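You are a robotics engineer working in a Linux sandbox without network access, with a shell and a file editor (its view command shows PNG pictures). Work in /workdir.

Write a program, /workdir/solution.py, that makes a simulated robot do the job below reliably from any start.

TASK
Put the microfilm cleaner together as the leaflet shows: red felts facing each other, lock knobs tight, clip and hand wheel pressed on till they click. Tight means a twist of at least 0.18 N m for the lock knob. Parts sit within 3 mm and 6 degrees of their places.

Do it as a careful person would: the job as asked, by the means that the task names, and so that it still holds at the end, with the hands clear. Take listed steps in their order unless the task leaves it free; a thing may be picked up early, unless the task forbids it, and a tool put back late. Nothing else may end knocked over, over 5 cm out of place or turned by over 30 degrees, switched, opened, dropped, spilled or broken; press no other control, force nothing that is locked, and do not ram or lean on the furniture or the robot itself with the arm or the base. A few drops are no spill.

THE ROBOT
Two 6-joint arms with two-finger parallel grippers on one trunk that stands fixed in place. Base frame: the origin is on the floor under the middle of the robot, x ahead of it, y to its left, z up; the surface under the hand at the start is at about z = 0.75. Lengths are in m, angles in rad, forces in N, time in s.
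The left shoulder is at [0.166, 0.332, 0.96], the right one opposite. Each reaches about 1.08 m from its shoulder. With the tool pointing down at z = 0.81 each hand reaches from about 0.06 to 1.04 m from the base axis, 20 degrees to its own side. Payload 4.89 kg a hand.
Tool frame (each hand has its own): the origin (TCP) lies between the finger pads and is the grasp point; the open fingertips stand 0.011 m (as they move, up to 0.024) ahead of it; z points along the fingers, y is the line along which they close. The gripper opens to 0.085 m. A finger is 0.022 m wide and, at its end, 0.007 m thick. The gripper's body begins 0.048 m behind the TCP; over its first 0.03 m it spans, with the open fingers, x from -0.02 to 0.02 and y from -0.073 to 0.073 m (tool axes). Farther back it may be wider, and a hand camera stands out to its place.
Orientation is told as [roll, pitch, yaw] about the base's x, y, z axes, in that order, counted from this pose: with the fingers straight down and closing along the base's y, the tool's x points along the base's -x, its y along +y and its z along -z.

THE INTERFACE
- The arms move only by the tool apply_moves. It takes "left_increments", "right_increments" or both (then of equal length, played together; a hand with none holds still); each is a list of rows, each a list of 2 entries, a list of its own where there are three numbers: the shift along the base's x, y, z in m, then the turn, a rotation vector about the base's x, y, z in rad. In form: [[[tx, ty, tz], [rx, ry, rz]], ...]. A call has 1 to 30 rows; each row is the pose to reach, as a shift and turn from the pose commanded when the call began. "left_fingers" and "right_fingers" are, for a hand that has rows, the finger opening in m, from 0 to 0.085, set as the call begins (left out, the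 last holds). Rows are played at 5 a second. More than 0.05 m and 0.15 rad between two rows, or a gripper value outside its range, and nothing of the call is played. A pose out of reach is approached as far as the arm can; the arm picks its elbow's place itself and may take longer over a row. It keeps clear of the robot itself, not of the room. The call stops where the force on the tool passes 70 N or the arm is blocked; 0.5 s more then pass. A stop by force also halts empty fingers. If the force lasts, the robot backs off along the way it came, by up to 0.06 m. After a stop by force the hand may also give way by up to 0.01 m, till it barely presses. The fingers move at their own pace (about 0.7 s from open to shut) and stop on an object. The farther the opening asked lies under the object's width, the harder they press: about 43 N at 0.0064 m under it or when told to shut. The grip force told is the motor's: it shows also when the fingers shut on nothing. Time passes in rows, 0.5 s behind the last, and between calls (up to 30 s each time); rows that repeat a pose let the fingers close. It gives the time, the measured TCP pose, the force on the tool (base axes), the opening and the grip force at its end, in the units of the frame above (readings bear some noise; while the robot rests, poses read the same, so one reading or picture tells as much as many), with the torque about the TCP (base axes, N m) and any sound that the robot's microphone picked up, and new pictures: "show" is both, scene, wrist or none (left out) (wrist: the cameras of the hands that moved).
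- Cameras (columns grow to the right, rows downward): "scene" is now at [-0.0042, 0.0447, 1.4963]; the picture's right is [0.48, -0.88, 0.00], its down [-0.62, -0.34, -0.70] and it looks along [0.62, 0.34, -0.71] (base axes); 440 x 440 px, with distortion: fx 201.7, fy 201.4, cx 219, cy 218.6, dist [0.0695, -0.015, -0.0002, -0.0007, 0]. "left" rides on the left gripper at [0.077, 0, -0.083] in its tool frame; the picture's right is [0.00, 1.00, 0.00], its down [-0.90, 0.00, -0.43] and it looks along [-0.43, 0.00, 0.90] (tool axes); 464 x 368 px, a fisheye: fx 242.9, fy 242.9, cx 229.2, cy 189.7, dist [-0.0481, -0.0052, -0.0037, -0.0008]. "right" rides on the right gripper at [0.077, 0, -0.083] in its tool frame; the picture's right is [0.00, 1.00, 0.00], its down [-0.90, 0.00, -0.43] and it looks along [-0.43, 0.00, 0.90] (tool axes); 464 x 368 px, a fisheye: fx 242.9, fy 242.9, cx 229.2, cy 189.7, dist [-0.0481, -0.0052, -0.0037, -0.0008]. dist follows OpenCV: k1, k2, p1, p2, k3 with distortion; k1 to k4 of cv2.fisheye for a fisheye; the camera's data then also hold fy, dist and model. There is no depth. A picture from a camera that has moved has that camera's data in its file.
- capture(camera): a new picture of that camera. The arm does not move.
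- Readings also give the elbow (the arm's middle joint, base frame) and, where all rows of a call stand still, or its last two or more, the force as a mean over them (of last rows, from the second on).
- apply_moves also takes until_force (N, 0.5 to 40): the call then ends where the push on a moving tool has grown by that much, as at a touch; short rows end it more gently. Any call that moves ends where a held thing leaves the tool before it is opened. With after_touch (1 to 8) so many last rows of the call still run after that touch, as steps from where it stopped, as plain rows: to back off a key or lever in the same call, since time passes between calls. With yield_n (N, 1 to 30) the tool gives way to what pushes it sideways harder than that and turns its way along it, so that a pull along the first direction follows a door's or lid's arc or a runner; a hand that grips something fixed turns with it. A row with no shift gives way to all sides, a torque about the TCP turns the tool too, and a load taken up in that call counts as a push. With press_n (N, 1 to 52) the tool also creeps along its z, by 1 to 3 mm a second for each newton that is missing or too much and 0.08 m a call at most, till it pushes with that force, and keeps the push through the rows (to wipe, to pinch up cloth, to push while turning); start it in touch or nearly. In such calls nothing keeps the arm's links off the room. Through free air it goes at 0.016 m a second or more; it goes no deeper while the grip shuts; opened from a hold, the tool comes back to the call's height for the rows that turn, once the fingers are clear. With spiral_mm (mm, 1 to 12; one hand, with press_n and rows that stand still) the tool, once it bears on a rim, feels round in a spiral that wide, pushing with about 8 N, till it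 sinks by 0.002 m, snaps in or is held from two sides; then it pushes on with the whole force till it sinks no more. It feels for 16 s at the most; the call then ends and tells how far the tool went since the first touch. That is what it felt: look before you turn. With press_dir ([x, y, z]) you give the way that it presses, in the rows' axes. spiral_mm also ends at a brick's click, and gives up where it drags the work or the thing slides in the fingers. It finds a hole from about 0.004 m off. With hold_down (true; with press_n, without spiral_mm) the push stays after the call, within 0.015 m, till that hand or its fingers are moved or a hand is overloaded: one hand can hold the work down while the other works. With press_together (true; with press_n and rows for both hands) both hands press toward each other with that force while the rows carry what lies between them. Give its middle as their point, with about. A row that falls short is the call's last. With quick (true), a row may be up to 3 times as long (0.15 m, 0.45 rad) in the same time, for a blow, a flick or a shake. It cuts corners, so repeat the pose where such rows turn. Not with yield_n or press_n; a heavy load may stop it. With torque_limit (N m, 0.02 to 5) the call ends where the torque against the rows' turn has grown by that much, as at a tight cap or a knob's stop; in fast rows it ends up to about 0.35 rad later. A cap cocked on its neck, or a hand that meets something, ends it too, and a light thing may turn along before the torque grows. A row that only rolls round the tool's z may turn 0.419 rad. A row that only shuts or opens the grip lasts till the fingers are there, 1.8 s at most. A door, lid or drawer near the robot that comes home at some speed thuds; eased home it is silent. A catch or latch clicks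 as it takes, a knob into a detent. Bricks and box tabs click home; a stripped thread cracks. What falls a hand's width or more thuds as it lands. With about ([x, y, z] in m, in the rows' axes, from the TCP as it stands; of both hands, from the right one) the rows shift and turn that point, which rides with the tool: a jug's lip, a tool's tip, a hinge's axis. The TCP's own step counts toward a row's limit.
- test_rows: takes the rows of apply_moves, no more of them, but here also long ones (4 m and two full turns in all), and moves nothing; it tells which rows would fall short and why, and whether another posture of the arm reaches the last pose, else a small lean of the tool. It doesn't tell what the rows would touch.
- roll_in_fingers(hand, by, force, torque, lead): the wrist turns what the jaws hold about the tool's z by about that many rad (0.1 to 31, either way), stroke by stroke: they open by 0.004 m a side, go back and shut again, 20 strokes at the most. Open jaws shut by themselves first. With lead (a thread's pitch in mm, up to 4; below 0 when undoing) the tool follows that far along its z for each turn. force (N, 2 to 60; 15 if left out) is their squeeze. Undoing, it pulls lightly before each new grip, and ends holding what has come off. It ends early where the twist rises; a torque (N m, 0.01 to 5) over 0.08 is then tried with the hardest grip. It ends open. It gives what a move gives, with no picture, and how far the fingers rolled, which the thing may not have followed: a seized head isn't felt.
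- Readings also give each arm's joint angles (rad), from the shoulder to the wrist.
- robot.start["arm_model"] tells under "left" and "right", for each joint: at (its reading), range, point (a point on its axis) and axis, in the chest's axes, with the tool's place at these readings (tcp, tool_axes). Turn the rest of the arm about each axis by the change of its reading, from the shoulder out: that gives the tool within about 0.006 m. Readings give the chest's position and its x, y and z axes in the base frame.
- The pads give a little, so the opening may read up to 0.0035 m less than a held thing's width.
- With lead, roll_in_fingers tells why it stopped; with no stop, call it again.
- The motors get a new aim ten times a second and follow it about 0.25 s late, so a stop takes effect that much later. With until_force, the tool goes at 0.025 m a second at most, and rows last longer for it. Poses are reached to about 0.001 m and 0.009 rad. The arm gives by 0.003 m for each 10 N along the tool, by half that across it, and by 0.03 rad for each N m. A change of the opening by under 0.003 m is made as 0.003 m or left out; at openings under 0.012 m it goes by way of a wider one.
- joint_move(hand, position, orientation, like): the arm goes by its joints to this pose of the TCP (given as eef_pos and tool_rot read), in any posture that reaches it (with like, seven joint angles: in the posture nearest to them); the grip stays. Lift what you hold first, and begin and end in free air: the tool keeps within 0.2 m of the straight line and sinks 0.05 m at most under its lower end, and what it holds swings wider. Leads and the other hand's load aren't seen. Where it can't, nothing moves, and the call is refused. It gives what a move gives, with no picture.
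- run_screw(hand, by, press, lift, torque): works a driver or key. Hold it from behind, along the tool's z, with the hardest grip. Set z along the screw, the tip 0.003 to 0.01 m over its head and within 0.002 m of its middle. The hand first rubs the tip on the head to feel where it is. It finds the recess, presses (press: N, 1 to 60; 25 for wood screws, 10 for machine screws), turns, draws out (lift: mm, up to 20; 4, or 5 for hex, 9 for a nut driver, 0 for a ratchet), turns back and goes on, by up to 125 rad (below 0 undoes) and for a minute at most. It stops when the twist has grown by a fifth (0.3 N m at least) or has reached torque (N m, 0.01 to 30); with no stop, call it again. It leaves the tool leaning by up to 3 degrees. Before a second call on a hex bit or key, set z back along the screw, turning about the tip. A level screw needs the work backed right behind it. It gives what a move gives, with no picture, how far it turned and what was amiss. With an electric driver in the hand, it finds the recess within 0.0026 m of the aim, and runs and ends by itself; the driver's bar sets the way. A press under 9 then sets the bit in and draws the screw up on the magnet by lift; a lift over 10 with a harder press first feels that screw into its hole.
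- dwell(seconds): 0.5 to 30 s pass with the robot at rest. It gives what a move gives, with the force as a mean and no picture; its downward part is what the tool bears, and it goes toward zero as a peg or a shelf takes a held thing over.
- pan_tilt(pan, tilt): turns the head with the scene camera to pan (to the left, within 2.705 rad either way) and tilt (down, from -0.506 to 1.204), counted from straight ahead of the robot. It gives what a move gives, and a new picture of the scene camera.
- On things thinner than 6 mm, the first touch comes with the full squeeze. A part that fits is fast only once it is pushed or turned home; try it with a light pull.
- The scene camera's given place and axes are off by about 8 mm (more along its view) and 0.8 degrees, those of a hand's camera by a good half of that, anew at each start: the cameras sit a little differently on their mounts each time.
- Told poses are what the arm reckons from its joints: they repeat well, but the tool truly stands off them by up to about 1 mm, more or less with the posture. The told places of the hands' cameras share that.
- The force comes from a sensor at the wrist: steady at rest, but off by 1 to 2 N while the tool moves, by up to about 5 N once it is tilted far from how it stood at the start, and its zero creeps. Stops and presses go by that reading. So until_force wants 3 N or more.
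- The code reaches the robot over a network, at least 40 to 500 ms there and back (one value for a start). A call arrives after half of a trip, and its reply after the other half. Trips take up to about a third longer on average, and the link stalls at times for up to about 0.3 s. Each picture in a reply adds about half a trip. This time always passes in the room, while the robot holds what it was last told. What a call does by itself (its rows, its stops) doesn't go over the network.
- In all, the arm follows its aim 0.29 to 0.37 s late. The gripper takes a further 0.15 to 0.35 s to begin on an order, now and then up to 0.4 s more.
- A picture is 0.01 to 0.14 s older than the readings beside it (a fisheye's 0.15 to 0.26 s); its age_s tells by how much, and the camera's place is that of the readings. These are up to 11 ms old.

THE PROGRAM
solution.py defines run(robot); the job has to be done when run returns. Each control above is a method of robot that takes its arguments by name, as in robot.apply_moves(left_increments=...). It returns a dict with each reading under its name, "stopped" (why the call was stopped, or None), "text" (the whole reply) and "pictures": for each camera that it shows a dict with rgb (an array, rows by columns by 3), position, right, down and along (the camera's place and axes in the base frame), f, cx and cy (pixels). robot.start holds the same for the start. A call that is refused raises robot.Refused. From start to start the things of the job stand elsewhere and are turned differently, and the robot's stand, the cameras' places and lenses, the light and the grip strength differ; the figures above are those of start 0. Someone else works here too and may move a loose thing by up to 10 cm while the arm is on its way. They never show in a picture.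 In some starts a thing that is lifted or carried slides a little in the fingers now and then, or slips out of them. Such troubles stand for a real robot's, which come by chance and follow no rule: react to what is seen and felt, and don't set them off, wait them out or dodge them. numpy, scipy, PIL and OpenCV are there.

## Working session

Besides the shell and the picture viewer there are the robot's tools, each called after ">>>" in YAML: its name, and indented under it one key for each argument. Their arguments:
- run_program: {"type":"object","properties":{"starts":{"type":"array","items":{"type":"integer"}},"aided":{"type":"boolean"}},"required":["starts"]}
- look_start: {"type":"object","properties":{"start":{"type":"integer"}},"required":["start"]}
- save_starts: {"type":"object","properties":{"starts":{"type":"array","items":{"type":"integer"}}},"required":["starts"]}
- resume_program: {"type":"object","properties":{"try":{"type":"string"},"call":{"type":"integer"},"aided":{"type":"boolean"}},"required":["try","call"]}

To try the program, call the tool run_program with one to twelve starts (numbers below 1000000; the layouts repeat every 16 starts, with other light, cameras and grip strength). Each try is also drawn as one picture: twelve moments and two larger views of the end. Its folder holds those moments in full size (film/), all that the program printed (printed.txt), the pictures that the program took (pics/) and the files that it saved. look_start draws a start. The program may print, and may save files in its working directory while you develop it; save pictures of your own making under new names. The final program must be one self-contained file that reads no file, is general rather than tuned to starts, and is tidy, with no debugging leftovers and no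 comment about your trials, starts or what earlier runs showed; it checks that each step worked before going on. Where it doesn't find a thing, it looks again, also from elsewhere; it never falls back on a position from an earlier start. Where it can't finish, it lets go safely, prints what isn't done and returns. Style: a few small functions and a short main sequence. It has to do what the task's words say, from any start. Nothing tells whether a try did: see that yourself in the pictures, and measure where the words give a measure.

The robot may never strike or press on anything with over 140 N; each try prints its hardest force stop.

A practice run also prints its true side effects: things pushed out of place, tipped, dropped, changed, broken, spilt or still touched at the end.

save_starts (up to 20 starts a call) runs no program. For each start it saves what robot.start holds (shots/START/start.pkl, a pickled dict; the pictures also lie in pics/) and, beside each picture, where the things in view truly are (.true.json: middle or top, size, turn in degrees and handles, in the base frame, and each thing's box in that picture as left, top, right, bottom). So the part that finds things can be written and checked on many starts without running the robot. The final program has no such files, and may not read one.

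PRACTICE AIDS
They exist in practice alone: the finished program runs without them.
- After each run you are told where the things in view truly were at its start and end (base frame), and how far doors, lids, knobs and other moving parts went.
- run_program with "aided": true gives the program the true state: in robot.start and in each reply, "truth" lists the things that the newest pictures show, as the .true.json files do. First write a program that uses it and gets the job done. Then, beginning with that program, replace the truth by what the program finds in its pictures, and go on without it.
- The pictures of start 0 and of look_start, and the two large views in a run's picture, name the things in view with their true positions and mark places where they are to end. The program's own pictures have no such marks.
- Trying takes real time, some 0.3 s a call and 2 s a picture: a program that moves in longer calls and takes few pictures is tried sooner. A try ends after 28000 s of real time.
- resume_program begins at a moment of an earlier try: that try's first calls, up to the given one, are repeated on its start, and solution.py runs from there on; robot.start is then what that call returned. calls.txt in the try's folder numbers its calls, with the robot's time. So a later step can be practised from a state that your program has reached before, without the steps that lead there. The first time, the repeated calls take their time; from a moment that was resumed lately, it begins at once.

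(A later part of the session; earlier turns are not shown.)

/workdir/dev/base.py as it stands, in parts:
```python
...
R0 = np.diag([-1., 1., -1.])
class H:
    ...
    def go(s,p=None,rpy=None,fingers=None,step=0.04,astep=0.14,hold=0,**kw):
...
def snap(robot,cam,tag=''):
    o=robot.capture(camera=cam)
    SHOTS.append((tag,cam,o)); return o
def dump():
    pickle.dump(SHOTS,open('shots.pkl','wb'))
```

>>> run_program:
  starts: [3]
  aided: true

```text
start 3: the program ran to its end; ended at 63 s after 45 calls; force stops 0; side effects: none; picture: runs/003_start3/film.png
truly, at the start (base frame, m): film platter middle [0.677, 0.724, 0.769], turned -120.0 degrees; film platter middle [0.683, 0.098, 0.769], turned -63.0 degrees; film roll middle [0.447, 0.3, 0.767], turned 128.0 degrees; empty core middle [0.433, 0.54, 0.767], turned -177.0 degrees; guide roller middle [0.47, 0.786, 0.77], turned -153.0 degrees; dust roller middle [0.663, 0.86, 0.769], turned -171.0 degrees; felt pad block middle [0.886, 0.131, 0.77], turned 104.0 degrees; felt pad block middle [0.685, -0.048, 0.77], turned -4.0 degrees; lock knob middle [0.875, 0.665, 0.759], turned -164.0 degrees; lock knob middle [0.825, -0.011, 0.759], turned -142.0 degrees; pad clip middle [0.76, 0.906, 0.756], turned -139.0 degrees; hand wheel middle [0.571, 0.021, 0.77], turned -10.0 degrees; cleaner deck middle [0.61, 0.4, 0.79], turned -90.0 degrees; leaflet middle [0.829, 0.4, 0.883], turned -90.0 degrees
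truly, at the end (base frame, m): film platter middle [0.677, 0.724, 0.769], turned -120.0 degrees; film platter middle [0.683, 0.098, 0.769], turned -63.0 degrees; film roll middle [0.447, 0.3, 0.767], turned 128.0 degrees; empty core middle [0.433, 0.54, 0.767], turned -177.0 degrees; dust roller middle [0.663, 0.86, 0.769], turned -171.0 degrees; felt pad block middle [0.886, 0.131, 0.77], turned 104.0 degrees; felt pad block middle [0.685, -0.048, 0.77], turned -4.0 degrees; lock knob middle [0.825, -0.011, 0.759], turned -142.0 degrees; pad clip middle [0.76, 0.906, 0.756], turned -139.0 degrees; hand wheel middle [0.571, 0.021, 0.77], turned -10.0 degrees; cleaner deck middle [0.61, 0.4, 0.79], turned -90.0 degrees; leaflet middle [0.829, 0.4, 0.883], turned -90.0 degrees
truly, parts that move: lamp three post turns from -25 (shut) to 25 (open) degrees: 0 at the start, 0 to 0 on the way, 0 at the end; lamp three shade turns from -50 (shut) to 50 (open) degrees: 0 at the start, 0 to 0 on the way, 0 at the end
 'foot_top_z': [0.75, 0.79]}
{'name': 'cleaner deck', 'centre': [0.61, 0.4, 0.79], 'size': [0.32, 0.18, 0.08], 'yaw': -90.0, 'tilt': 0, 'foot_top_z': [0.75, 0.83]}
{'name': 'leaflet', 'centre': [0.829, 0.4, 0.883], 'size': [0.42, 0.193, 0.265], 'yaw': -90.0, 'tilt': 0, 'foot_top_z': [0.75, 1.015]}
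dict_keys(['stopped', 'text', 'clock', 'left_eef_pos', 'left_tool_rot', 'left_force', 'left_ft_torque', 'left_opening', 'left_grip_force', 'left_joint angles', 'left_elbow', 'right_eef_pos', 'right_tool_rot', 'right_force', 'right_ft_torque', 'right_opening', 'right_grip_force', 'right_joint angles', 'right_elbow', 'chest position', 'chest axes', 'head pan, tilt', 'truth', 'pictures', 'arm_model'])
clock: 4.7
left_eef_pos: [0.5501, 0.3996, 1.0496]
left_tool_rot: [0.002, 0.0, 0.0]
left_force: [0.1, 0.3, -0.5]
left_mean force: [0.54, -0.38, -0.69]
left_ft_torque: [-0.06, 0.01, 0.0]
left_opening: 0.0851
left_grip_force: 0.0
left_joint angles: [-0.234, -0.021, 0.0, 1.833, 1.812, 1.573, -0.234]
left_elbow: [0.0532, 0.4112, 1.3851]
right_eef_pos: [0.4497, -0.2498, 1.05]
right_tool_rot: [0.0, 0.0, 0.0]
right_force: [0.1, -0.5, -0.5]
right_mean force: [-0.05, -0.52, -0.51]
right_ft_torque: [0.07, -0.01, -0.03]
right_opening: 0.0851
right_grip_force: 0.0
right_joint angles: [0.091, -0.187, 0.0, 1.977, 1.791, 1.571, 0.091]
right_elbow: [-0.019, -0.42, 1.378]
left joints allow a turn about the tool's z of: [2.793, -3.142]
chest position: [0.0, -0.0, 0.9601]
chest axes: [[1.0, 0.0, 0.0], [0.0, 1.0, 0.0], [0.0, 0.0, 1.0]]
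head pan, tilt: [0.496, 0.824]
dict_keys(['stopped', 'text', 'clock', 'left_eef_pos', 'left_tool_rot', 'left_force', 'left_mean force', 'left_ft_torque', 'left_opening', 'left_grip_force', 'left_joint angles', 'left_elbow', 'right_eef_pos', 'right_tool_rot', 'right_force', 'right_mean force', 'right_ft_torque', 'right_opening', 'right_grip_force', 'right_joint angles', 'right_elbow', "left joints allow a turn about the tool's z of", 'chest position', 'chest axes', 'head pan, tilt', 'truth', 'pictures'])
taken dict_keys(['stopped', 'text', 'taken', 'truth', 'pictures'])
[0.7398, 0.2596, 1.0504] [0.0, -0.7, -0.003]
[0.7396, 0.4002, 1.0497] [0.0, -0.7, -0.003]
[0.74, 0.5403, 1.0502] [0.0, -0.7, -0.003]
[0.7101, 0.2599, 0.9704] [0.0, -0.7, -0.003]
[0.7093, 0.4002, 0.9701] [0.0, -0.7, -0.003]
[0.71, 0.5402, 0.9702] [0.0, -0.7, -0.003]
[0.68, 0.26, 0.9002] [0.0, -0.7, -0.003]
[0.6799, 0.4004, 0.8999] [0.0, -0.7, -0.003]
[0.6801, 0.5405, 0.9] [0.0, -0.698, -0.003]
```

```bash
cd /workdir; ls -R runs/003_start3; cat runs/003_start3/calls.txt | head; python3 -c "
import pickle,numpy as np,cv2
S=pickle.load(open('runs/003_start3/shots.pkl','rb'))
ims=[o['pictures'][c]['rgb'][::-1,::-1] for t,c,o in S if t=='leaf']
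rows=[np.hstack(ims[i:i+3]) for i in (0,3,6)]
cv2.imwrite('/tmp/a.png',cv2.resize(np.vstack(rows)[:,:,::-1],None,fx=1.4,fy=1.4,interpolation=cv2.INTER_CUBIC))
ims=[o['pictures'][c]['rgb'][::-1,::-1] for t,c,o in S if t=='deck']
ims.append(ims[0])
rows=[np.hstack(ims[i:i+4]) for i in (0,4,8)]
cv2.imwrite('/tmp/b.png',np.vstack(rows)[:,:,::-1])
"
```

```text
runs/003_start3:
calls.txt
film
film.png
pics
printed.txt
shots.pkl
solution.py

runs/003_start3/film:
00_0s.png
01_5s.png
02_10s.png
03_17s.png
04_24s.png
05_32s.png
06_37s.png
07_43s.png
08_48s.png
09_55s.png
10_60s.png
11_63s.png

runs/003_start3/pics:
000_left.json
000_left.png
000_right.json
000_right.png
000_scene.json
000_scene.png
003_left.json
003_left.png
006_left.json
006_left.png
008_left.json
008_left.png
011_left.json
011_left.png
013_left.json
013_left.png
016_left.json
016_left.png
018_left.json
018_left.png
020_left.json
020_left.png
023_left.json
023_left.png
025_left.json
025_left.png
027_left.json
027_left.png
031_left.json
031_left.png
034_left.json
034_left.png
036_left.json
036_left.png
039_left.json
039_left.png
041_left.json
041_left.png
044_left.json
044_left.png
046_left.json
046_left.png
049_left.json
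049_left.png
051_left.json
051_left.png
054_left.json
054_left.png
1 2.6 s apply_moves
2 4.7 s apply_moves
3 5.1 s capture
4 7.2 s apply_moves
5 7.5 s capture
6 9.9 s apply_moves
7 10.3 s capture
8 12.2 s apply_moves
9 12.6 s capture
10 14.6 s apply_moves
```

View /tmp/a.png

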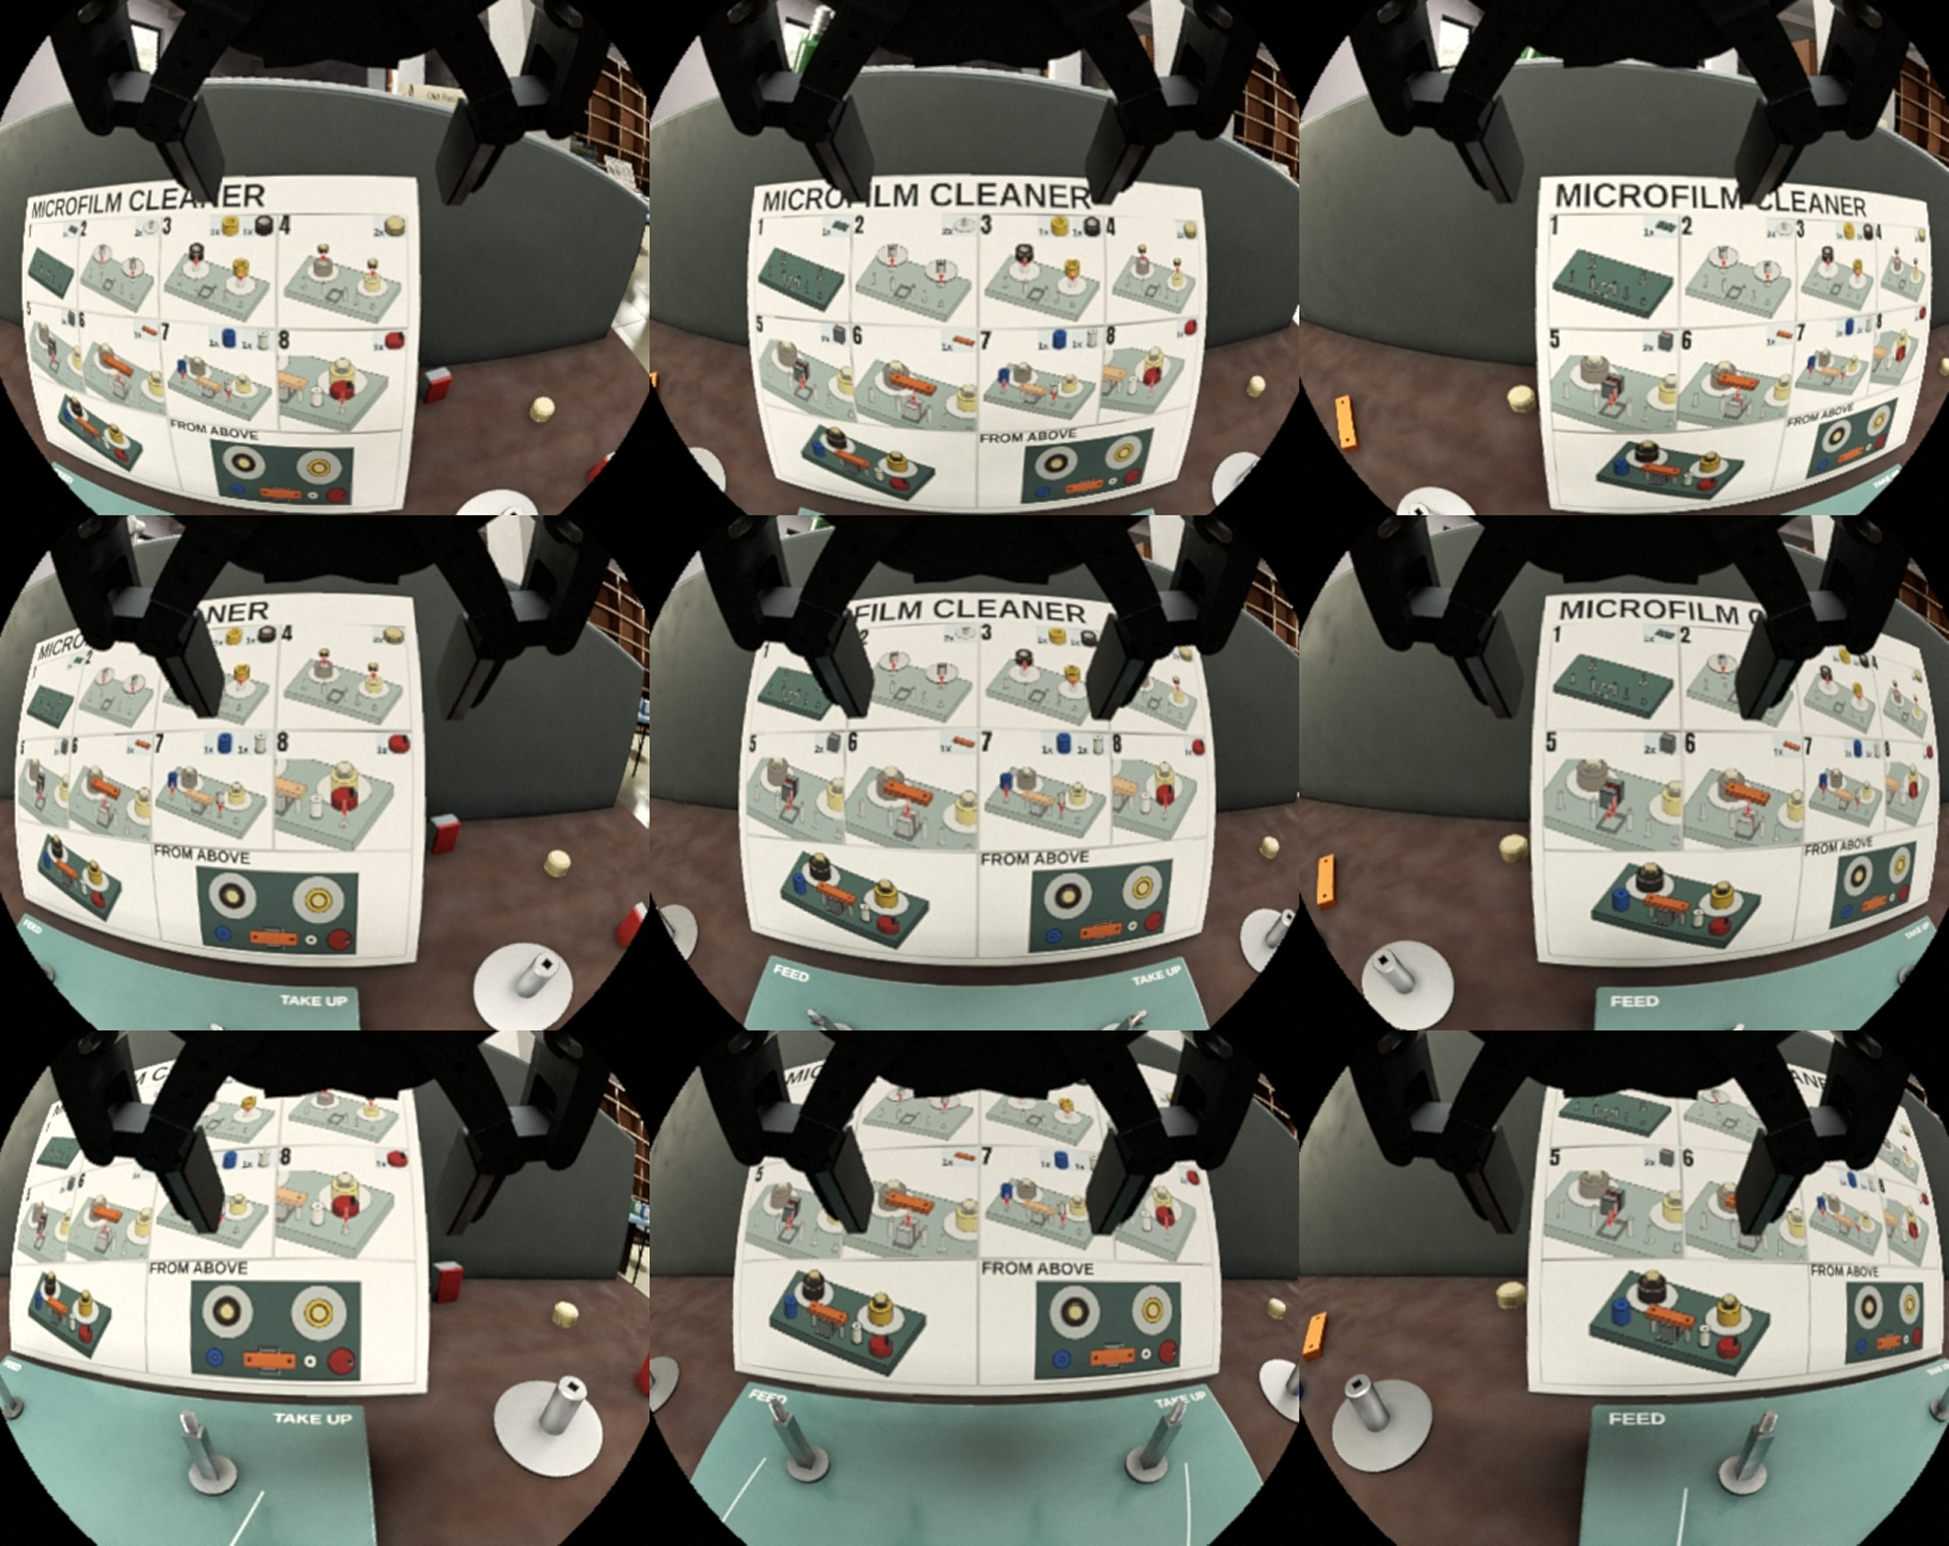

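View /tmp/b.png

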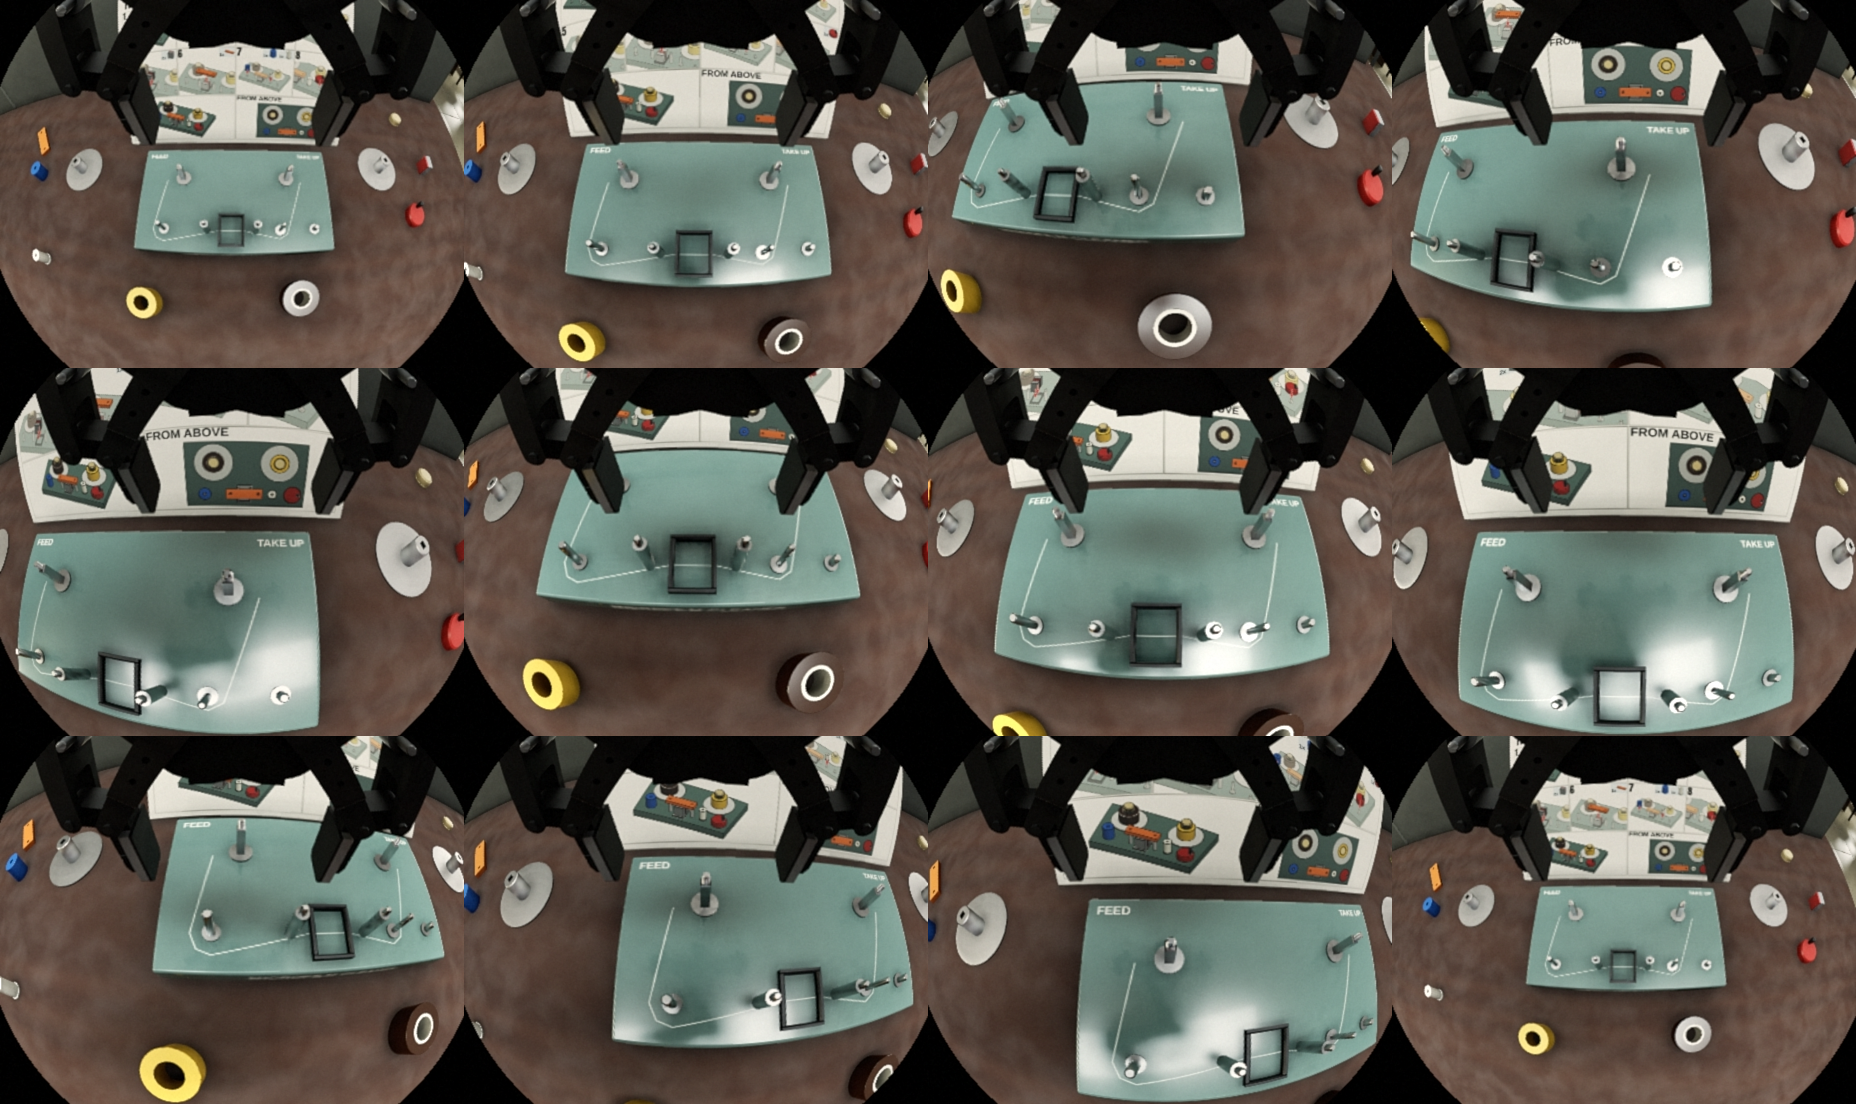

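```bash
cd /workdir; python3 -c "
import pickle,numpy as np,cv2
S=pickle.load(open('runs/003_start3/shots.pkl','rb'))
ims=[o['pictures'][c]['rgb'][::-1,::-1] for t,c,o in S if t=='leaf']
a=np.hstack([ims[0][140:300,110:305],ims[2][140:300,165:360]])
b=np.hstack([ims[6][80:260,110:305],ims[8][80:260,165:360]])
cv2.imwrite('/tmp/a.png',cv2.resize(np.vstack([a,b])[:,:,::-1],None,fx=4.8,fy=4.8,interpolation=cv2.INTER_LANCZOS4))
ims=[o['pictures'][c]['rgb'][::-1,::-1] for t,c,o in S if t=='deck']
cv2.imwrite('/tmp/b.png',cv2.resize(np.vstack([ims[2][70:250,20:330],ims[8][70:250,140:450]])[:,:,::-1],None,fx=5,fy=5,interpolation=cv2.INTER_LANCZOS4))
"
```

```text
(no output)
```

View /tmp/a.png

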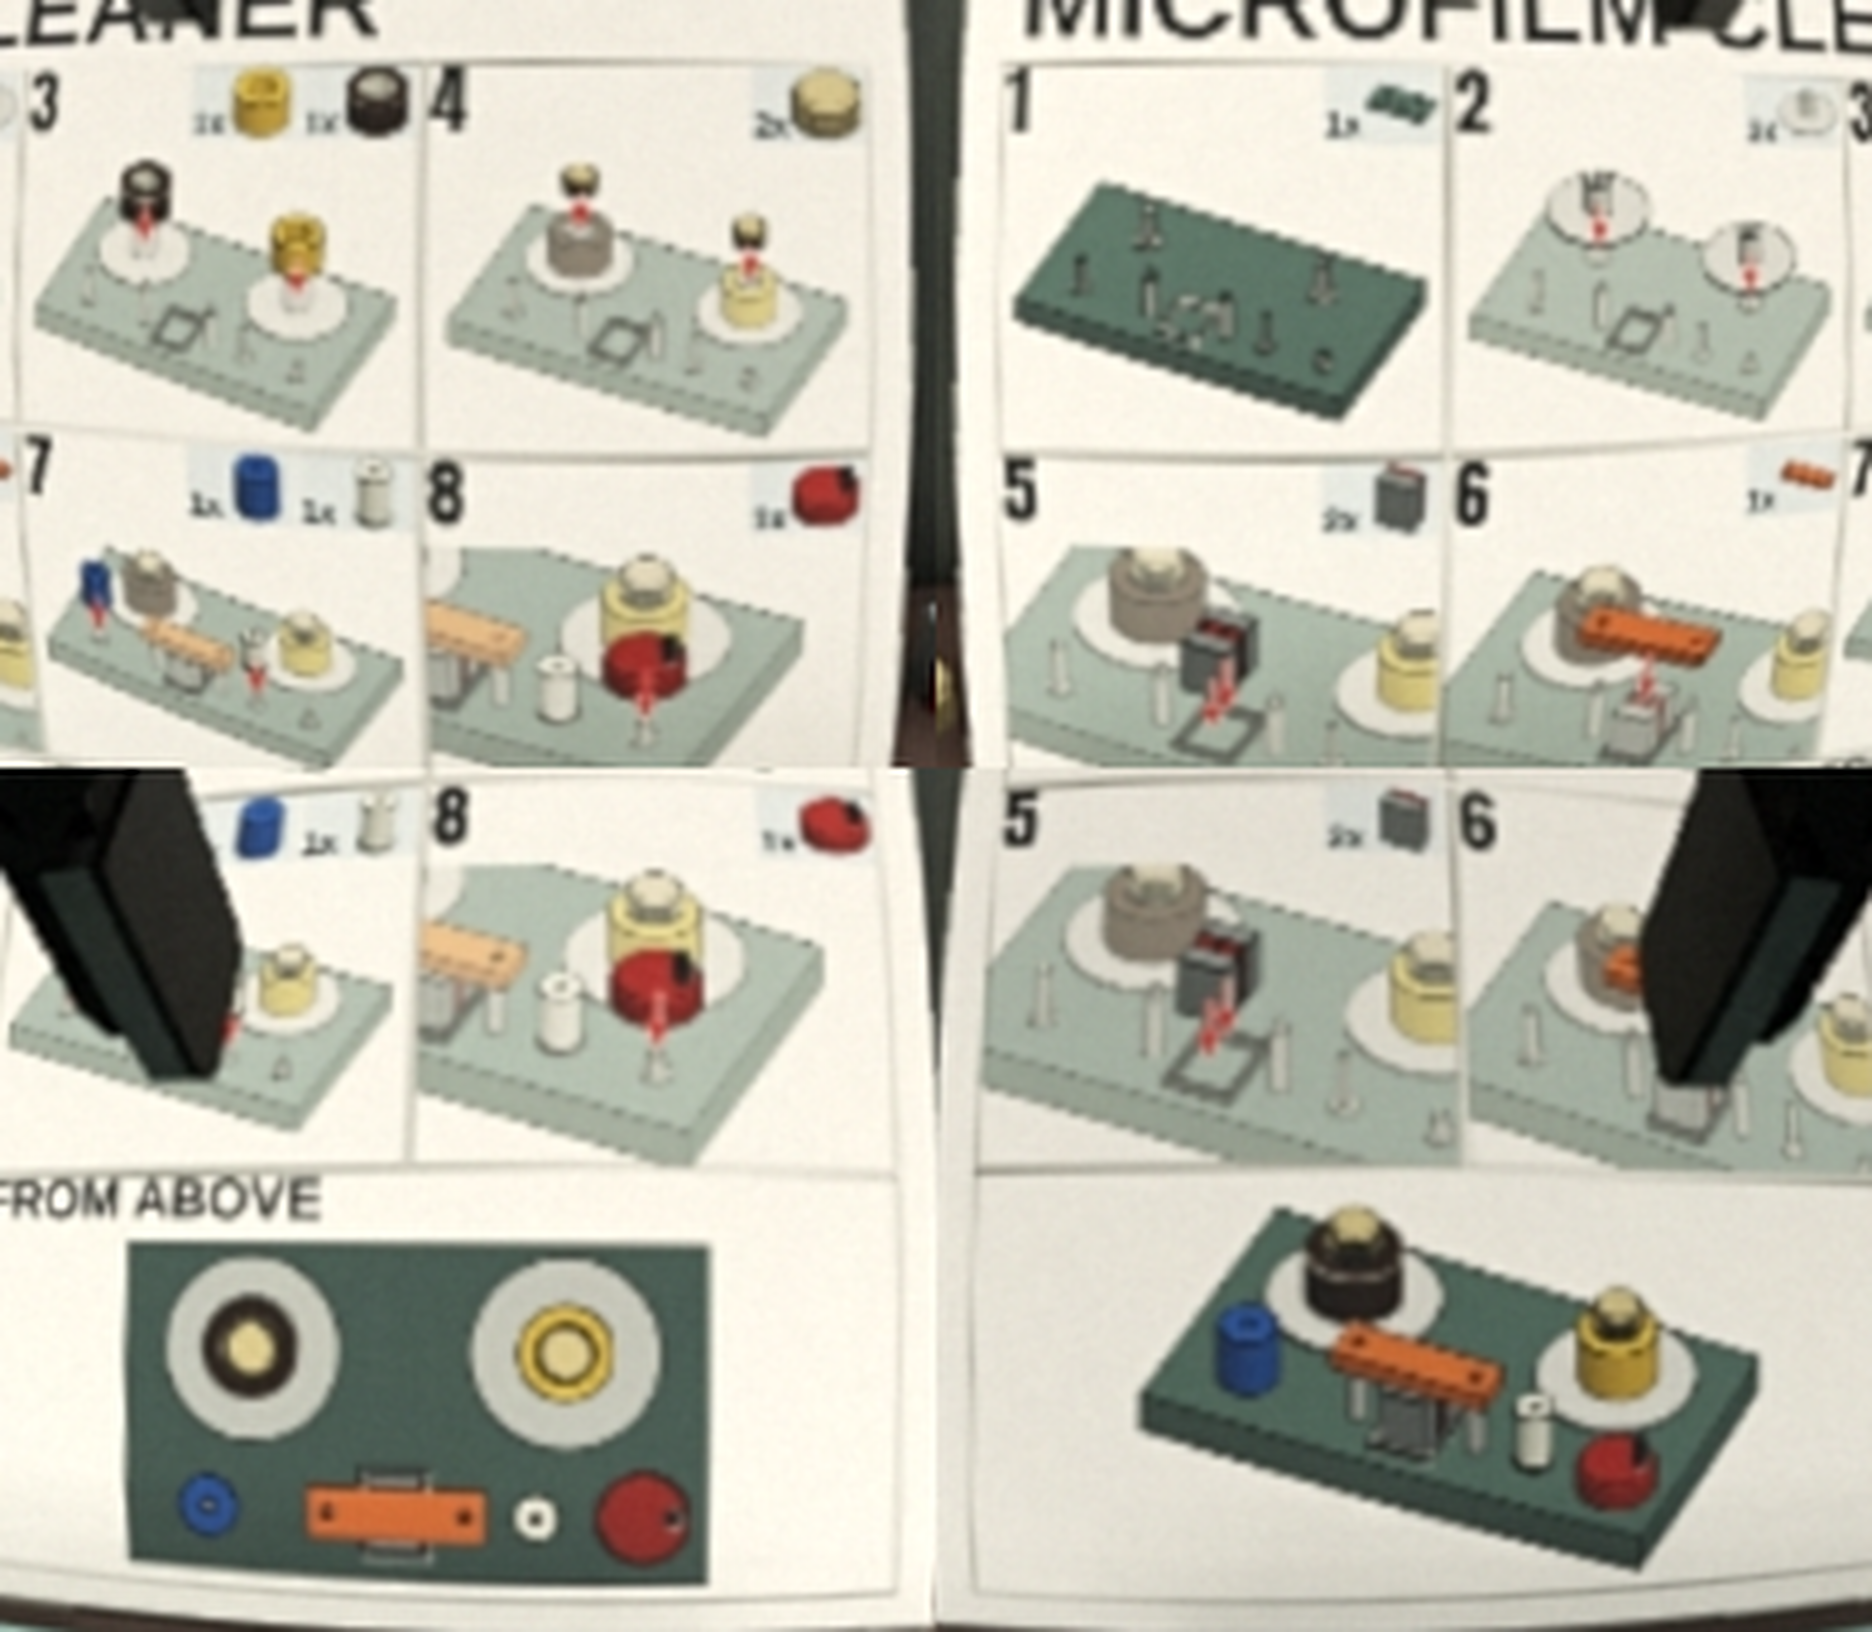

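View /tmp/b.png

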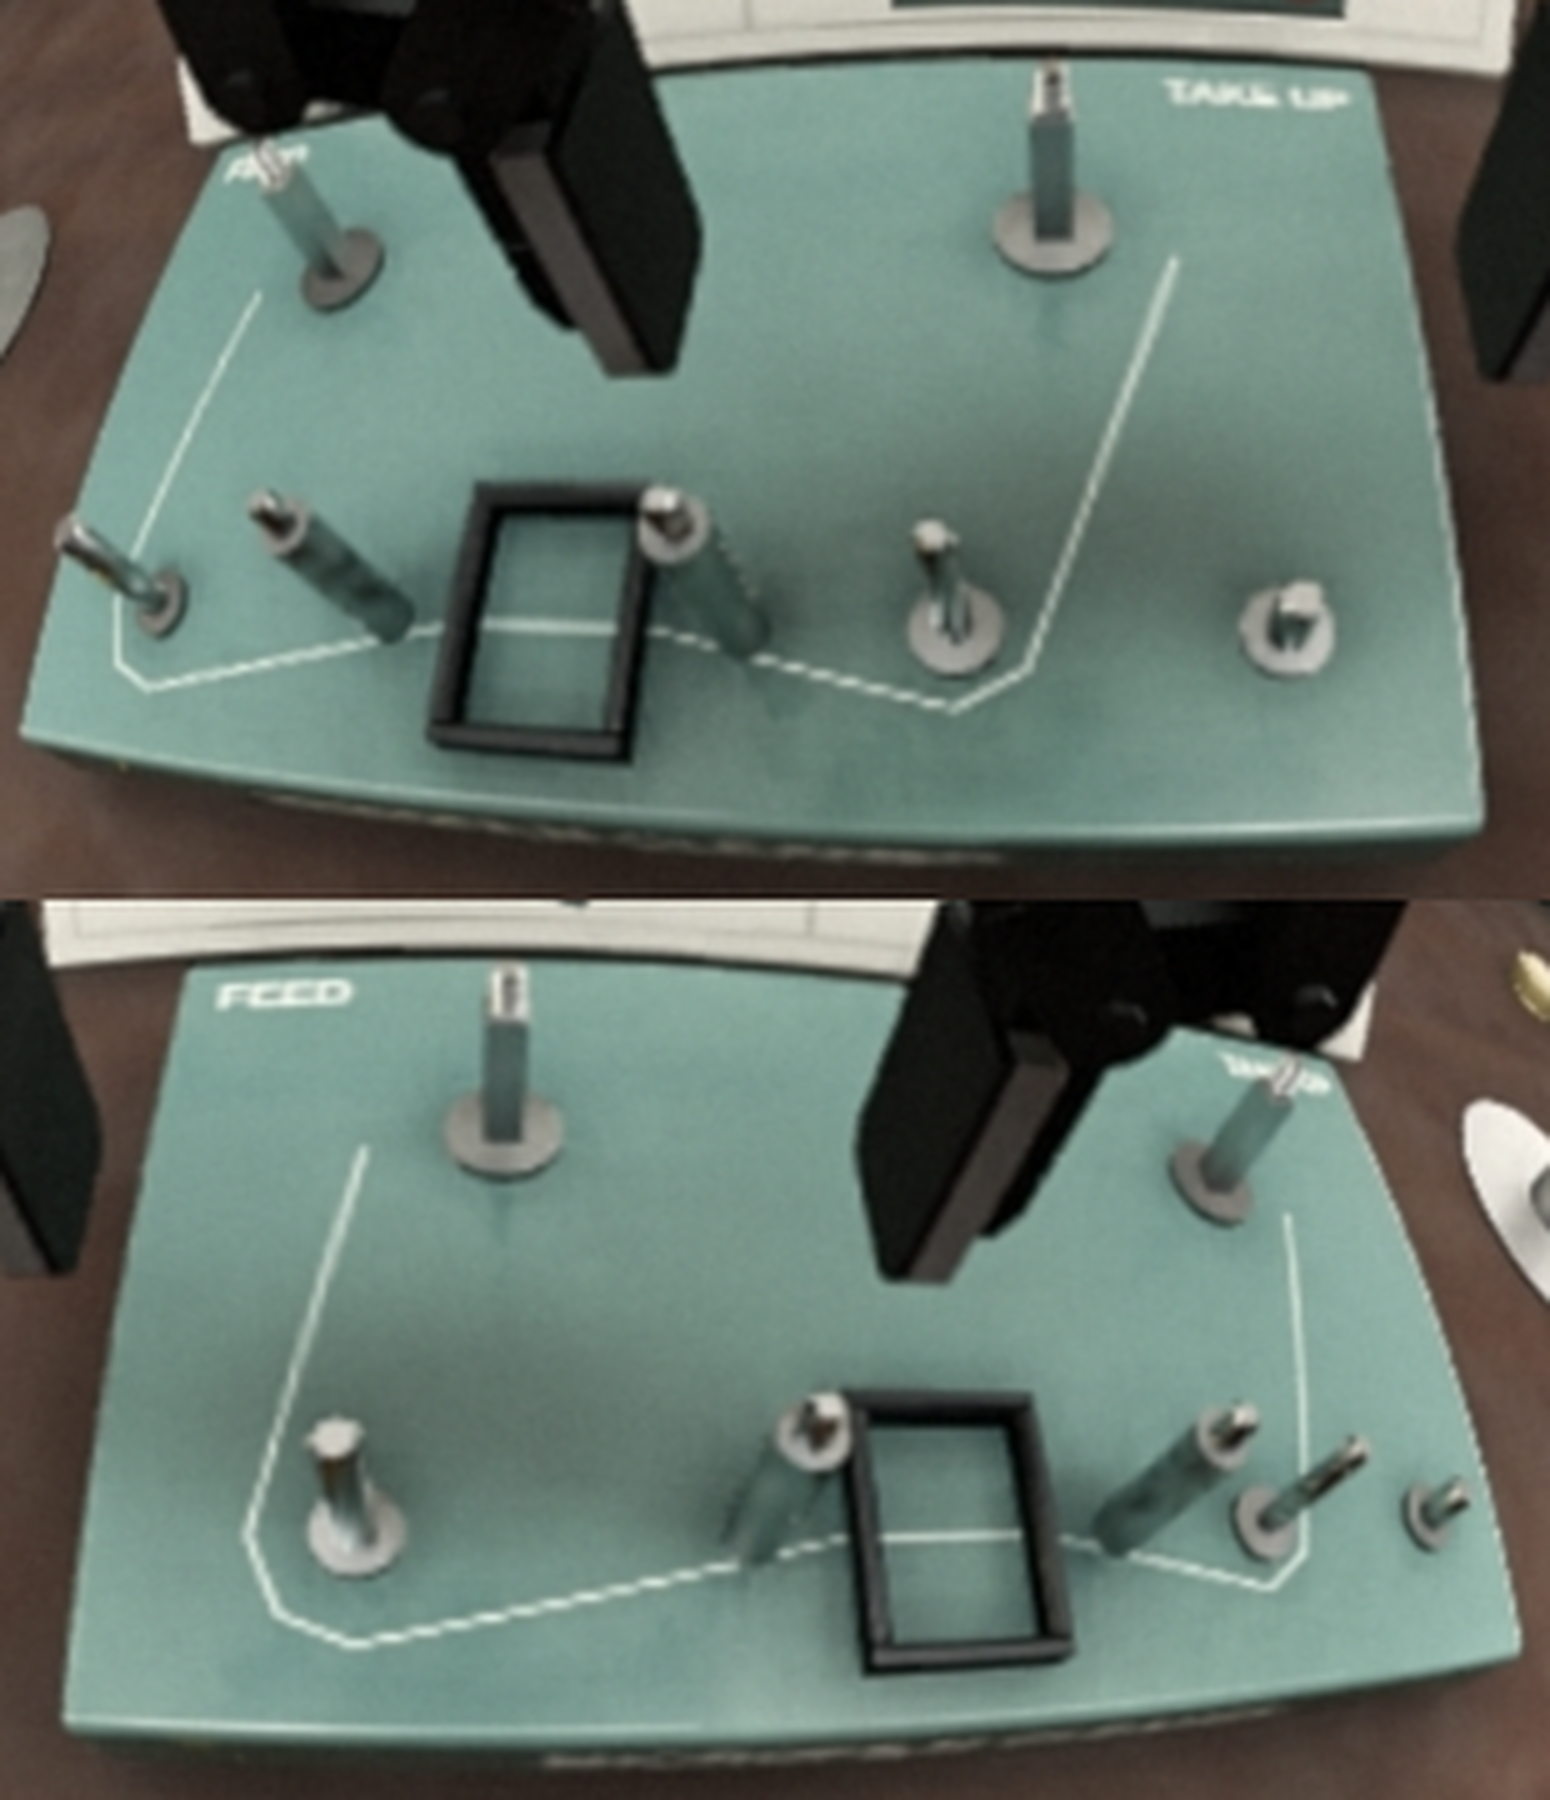

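View /workdir/runs/003_start3/film.png

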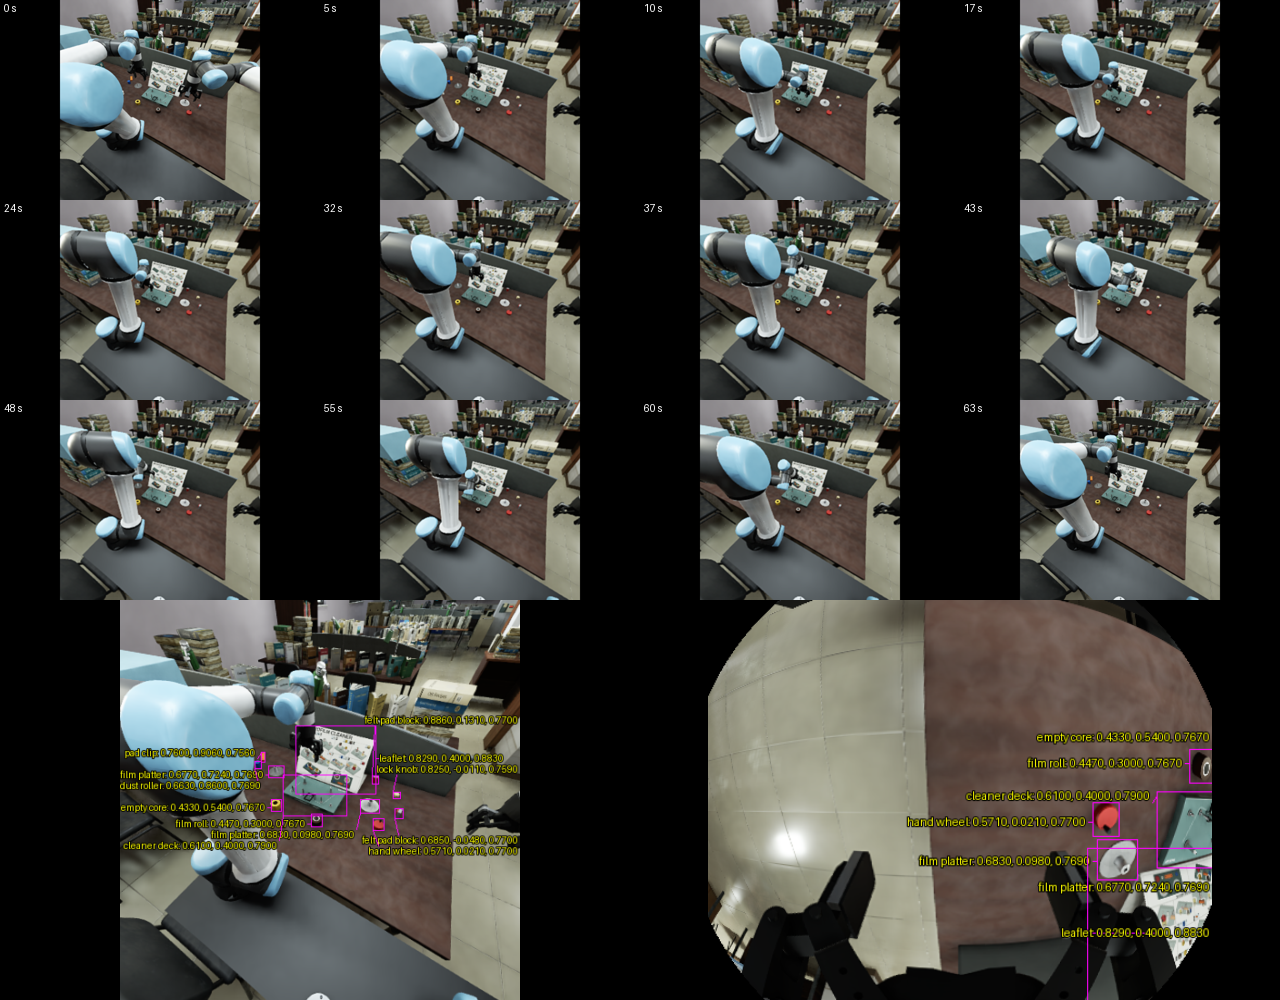

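```bash
cd /workdir; cat > dev/e2.py <<'E'
CAM=np.array([0.077,0,-0.083]); AL=np.array([-0.43,0,0.90])/np.hypot(.43,.9)
def view(L,target,dist,yaw,pitch,tag,up=0.0):
    Rm=Rot.from_euler('xyz',[0,pitch,yaw]).as_matrix()@R0
    al=Rot.from_rotvec([0,up,0]).apply(AL)
    p=np.array(target)-Rm@(CAM+dist*al)
    o=L.go(p,[0,pitch,yaw],hold=2)
    o2=snap(L.r,L.side,tag); o2['pose']=(o[L.side+'_eef_pos'],o[L.side+'_tool_rot']); print(tag,np.round(p,3),o2['pose'])
def run(robot):
    L=H(robot,'left'); R=H(robot,'right')
    R.go([0.35,-0.45,1.05])
    dx,dy=0.61,0.4
    for yaw in (0,0.8,1.57,-0.8,-1.57):
        for d in (0.2,0.28):
            view(L,[dx-0.03,dy,0.775],d,yaw,0,'cal')
    for p in (0.3,-0.3): view(L,[dx-0.03,dy,0.775],0.24,0,p,'cal')
    # deck details
    for y in (0.52,0.43,0.36,0.315,0.27):
        view(L,[0.555,y,0.80],0.11,0,-0.75,'dside',up=0.3)
    L.go([0.55,0.3,0.95],[0,0,0])
    for y in (0.27,0.315,0.39,0.52):
        L.go([0.635,y,0.86],hold=2); snap(robot,'left','dtop')
    for y in (0.485,0.315):
        L.go([0.64,y,0.93],[0,0,0])
        view(L,[0.65,y,0.81],0.10,0,-0.5,'spin',up=0.3)
    L.go([0.55,0.4,1.0],[0,0,0])
    P=dict(roll=[0.447,0.3],core=[0.433,0.54],guide=[0.47,0.786],platter=[0.677,0.724],dust=[0.663,0.86],clip=[0.76,0.906],wheel=[0.571,0.021],felt=[0.685,-0.048],knob=[0.825,-0.011])
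    for k,(x,y) in P.items():
        if k=='wheel': L.go([0.5,0.4,1.0],[0,0,0])
        L.go([x,y,0.93],[0,0,0])
        if k!='knob':
            L.go([x+0.06,y,0.815],hold=2); snap(robot,'left',k)
        L.go([x,y,0.815],hold=2); snap(robot,'left',k)
        view(L,[x,y,0.77],0.105,0,-0.7,k,up=0.25)
        L.go([x,y,0.93],[0,0,0])
    L.go([0.5,0.1,1.0],[0,0,0])
    dump()
E
cat dev/base.py dev/e2.py > solution.py
```

```text
(no output)
```

>>> run_program:
  starts: [3]
  aided: true

```text
start 3: the program ran to its end; ended at 190 s after 123 calls; force stops 0; side effects: none; picture: runs/004_start3/film.png
truly, at the start (base frame, m): film platter middle [0.677, 0.724, 0.769], turned -120.0 degrees; film platter middle [0.683, 0.098, 0.769], turned -63.0 degrees; film roll middle [0.447, 0.3, 0.767], turned 128.0 degrees; empty core middle [0.433, 0.54, 0.767], turned -177.0 degrees; guide roller middle [0.47, 0.786, 0.77], turned -153.0 degrees; dust roller middle [0.663, 0.86, 0.769], turned -171.0 degrees; felt pad block middle [0.886, 0.131, 0.77], turned 104.0 degrees; felt pad block middle [0.685, -0.048, 0.77], turned -4.0 degrees; lock knob middle [0.875, 0.665, 0.759], turned -164.0 degrees; lock knob middle [0.825, -0.011, 0.759], turned -142.0 degrees; pad clip middle [0.76, 0.906, 0.756], turned -139.0 degrees; hand wheel middle [0.571, 0.021, 0.77], turned -10.0 degrees; cleaner deck middle [0.61, 0.4, 0.79], turned -90.0 degrees; leaflet middle [0.829, 0.4, 0.883], turned -90.0 degrees
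truly, at the end (base frame, m): film platter middle [0.677, 0.724, 0.769], turned -120.0 degrees; film platter middle [0.683, 0.098, 0.769], turned -63.0 degrees; film roll middle [0.447, 0.3, 0.767], turned 128.0 degrees; empty core middle [0.433, 0.54, 0.767], turned -177.0 degrees; guide roller middle [0.47, 0.786, 0.77], turned -153.0 degrees; dust roller middle [0.663, 0.86, 0.769], turned -171.0 degrees; felt pad block middle [0.886, 0.131, 0.77], turned 104.0 degrees; felt pad block middle [0.685, -0.048, 0.77], turned -4.0 degrees; lock knob middle [0.825, -0.011, 0.759], turned -142.0 degrees; pad clip middle [0.76, 0.906, 0.756], turned -139.0 degrees; hand wheel middle [0.571, 0.021, 0.77], turned -10.0 degrees; cleaner deck middle [0.61, 0.4, 0.79], turned -90.0 degrees
truly, parts that move: lamp three post turns from -25 (shut) to 25 (open) degrees: 0 at the start, 0 to 0 on the way, 0 at the end
cal [0.571 0.4   0.872] ([0.5709, 0.3994, 0.8721], [0.002, 0.0, 0.0])
cal [0.536 0.4   0.945] ([0.5364, 0.4001, 0.945], [0.002, 0.0, 0.0])
cal [0.574 0.393 0.872] ([0.5733, 0.3934, 0.8725], [0.0, 0.002, 0.801])
cal [0.55  0.369 0.945] ([0.5496, 0.369, 0.9443], [0.0, 0.002, 0.799])
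cal [0.58  0.391 0.872] ([0.58, 0.3909, 0.8729], [0.001, 0.0, 1.571])
cal [0.58  0.356 0.945] ([0.5796, 0.3566, 0.9445], [0.001, 0.0, 1.569])
cal [0.574 0.407 0.872] ([0.574, 0.4064, 0.8727], [0.003, 0.002, -0.799])
cal [0.55  0.431 0.945] ([0.5497, 0.4317, 0.9449], [0.003, 0.002, -0.797])
cal [0.58  0.409 0.872] ([0.5798, 0.4094, 0.8726], [-0.002, 0.002, -1.569])
cal [0.58  0.444 0.945] ([0.5801, 0.4438, 0.945], [-0.002, 0.002, -1.567])
cal [0.594 0.4   0.91 ] ([0.594, 0.3997, 0.9105], [0.0, 0.3, 0.0])
cal [0.515 0.4   0.895] ([0.5148, 0.4001, 0.895], [0.0, -0.3, -0.002])
dside [0.582 0.52  0.861] ([0.5818, 0.5202, 0.8603], [-0.005, -0.751, 0.005])
dside [0.582 0.43  0.861] ([0.5819, 0.4301, 0.8607], [-0.005, -0.751, 0.005])
dside [0.582 0.36  0.861] ([0.5818, 0.3598, 0.8606], [-0.005, -0.751, 0.005])
dside [0.582 0.315 0.861] ([0.5824, 0.3149, 0.8605], [-0.005, -0.751, 0.005])
dside [0.582 0.27  0.861] ([0.5822, 0.2701, 0.8605], [-0.005, -0.751, 0.005])
spin [0.697 0.485 0.854] ([0.6973, 0.4855, 0.8546], [0.002, -0.495, 0.0])
spin [0.697 0.315 0.854] ([0.697, 0.3148, 0.8545], [-0.004, -0.501, 0.004])
roll [0.477 0.3   0.822] ([0.4774, 0.3, 0.8221], [0.002, -0.698, -0.002])
core [0.463 0.54  0.822] ([0.4634, 0.5399, 0.8217], [-0.002, -0.689, 0.002])
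guide [0.5   0.786 0.822] ([0.5002, 0.7866, 0.822], [-0.003, -0.686, 0.004])
platter [0.707 0.724 0.822] ([0.7073, 0.7242, 0.8221], [0.0, -0.686, 0.0])
dust [0.693 0.86  0.822] ([0.6927, 0.8597, 0.8221], [0.002, -0.689, 0.0])
clip [0.79  0.906 0.822] ([0.7904, 0.9065, 0.8215], [0.002, -0.689, -0.005])
wheel [0.601 0.021 0.822] ([0.6014, 0.0211, 0.8219], [-0.002, -0.689, 0.002])
felt [ 0.715 -0.048  0.822] ([0.7147, -0.0474, 0.8218], [-0.006, -0.689, 0.0])
knob [ 0.855 -0.011  0.822] ([0.8549, -0.0109, 0.8218], [-0.004, -0.686, 0.007])
```

```bash
cd /workdir; cat > dev/vw.py <<'E'
import pickle,numpy as np,cv2
def grid(ims,n,f=1.0,out='/tmp/a.png'):
    ims=list(ims)
    h=max(i.shape[0] for i in ims); w=max(i.shape[1] for i in ims)
    ims=[np.pad(i,((0,h-i.shape[0]),(0,w-i.shape[1]),(0,0))) for i in ims]
    while len(ims)%n: ims.append(ims[0]*0)
    a=np.vstack([np.hstack(ims[i:i+n]) for i in range(0,len(ims),n)])
    a=np.ascontiguousarray(a[:,:,::-1])
    if f!=1: a=cv2.resize(a,None,fx=f,fy=f,interpolation=cv2.INTER_CUBIC)
    cv2.imwrite(out,a)
E
python3 -c "
import sys; sys.path.insert(0,'dev')
from vw import *
S=pickle.load(open('runs/004_start3/shots.pkl','rb'))
im=lambda tags:[o['pictures'][c]['rgb'][::-1,::-1] for t,c,o in S if t in tags]
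grid(im(['dside','dtop','spin']),3,1.35,'/tmp/a.png')
grid([i[100:368,120:350] for i in im(['roll','core','guide','platter','dust','clip','wheel','felt','knob'])],9,1.0,'/tmp/b.png')
"
```

```text
(no output)
```

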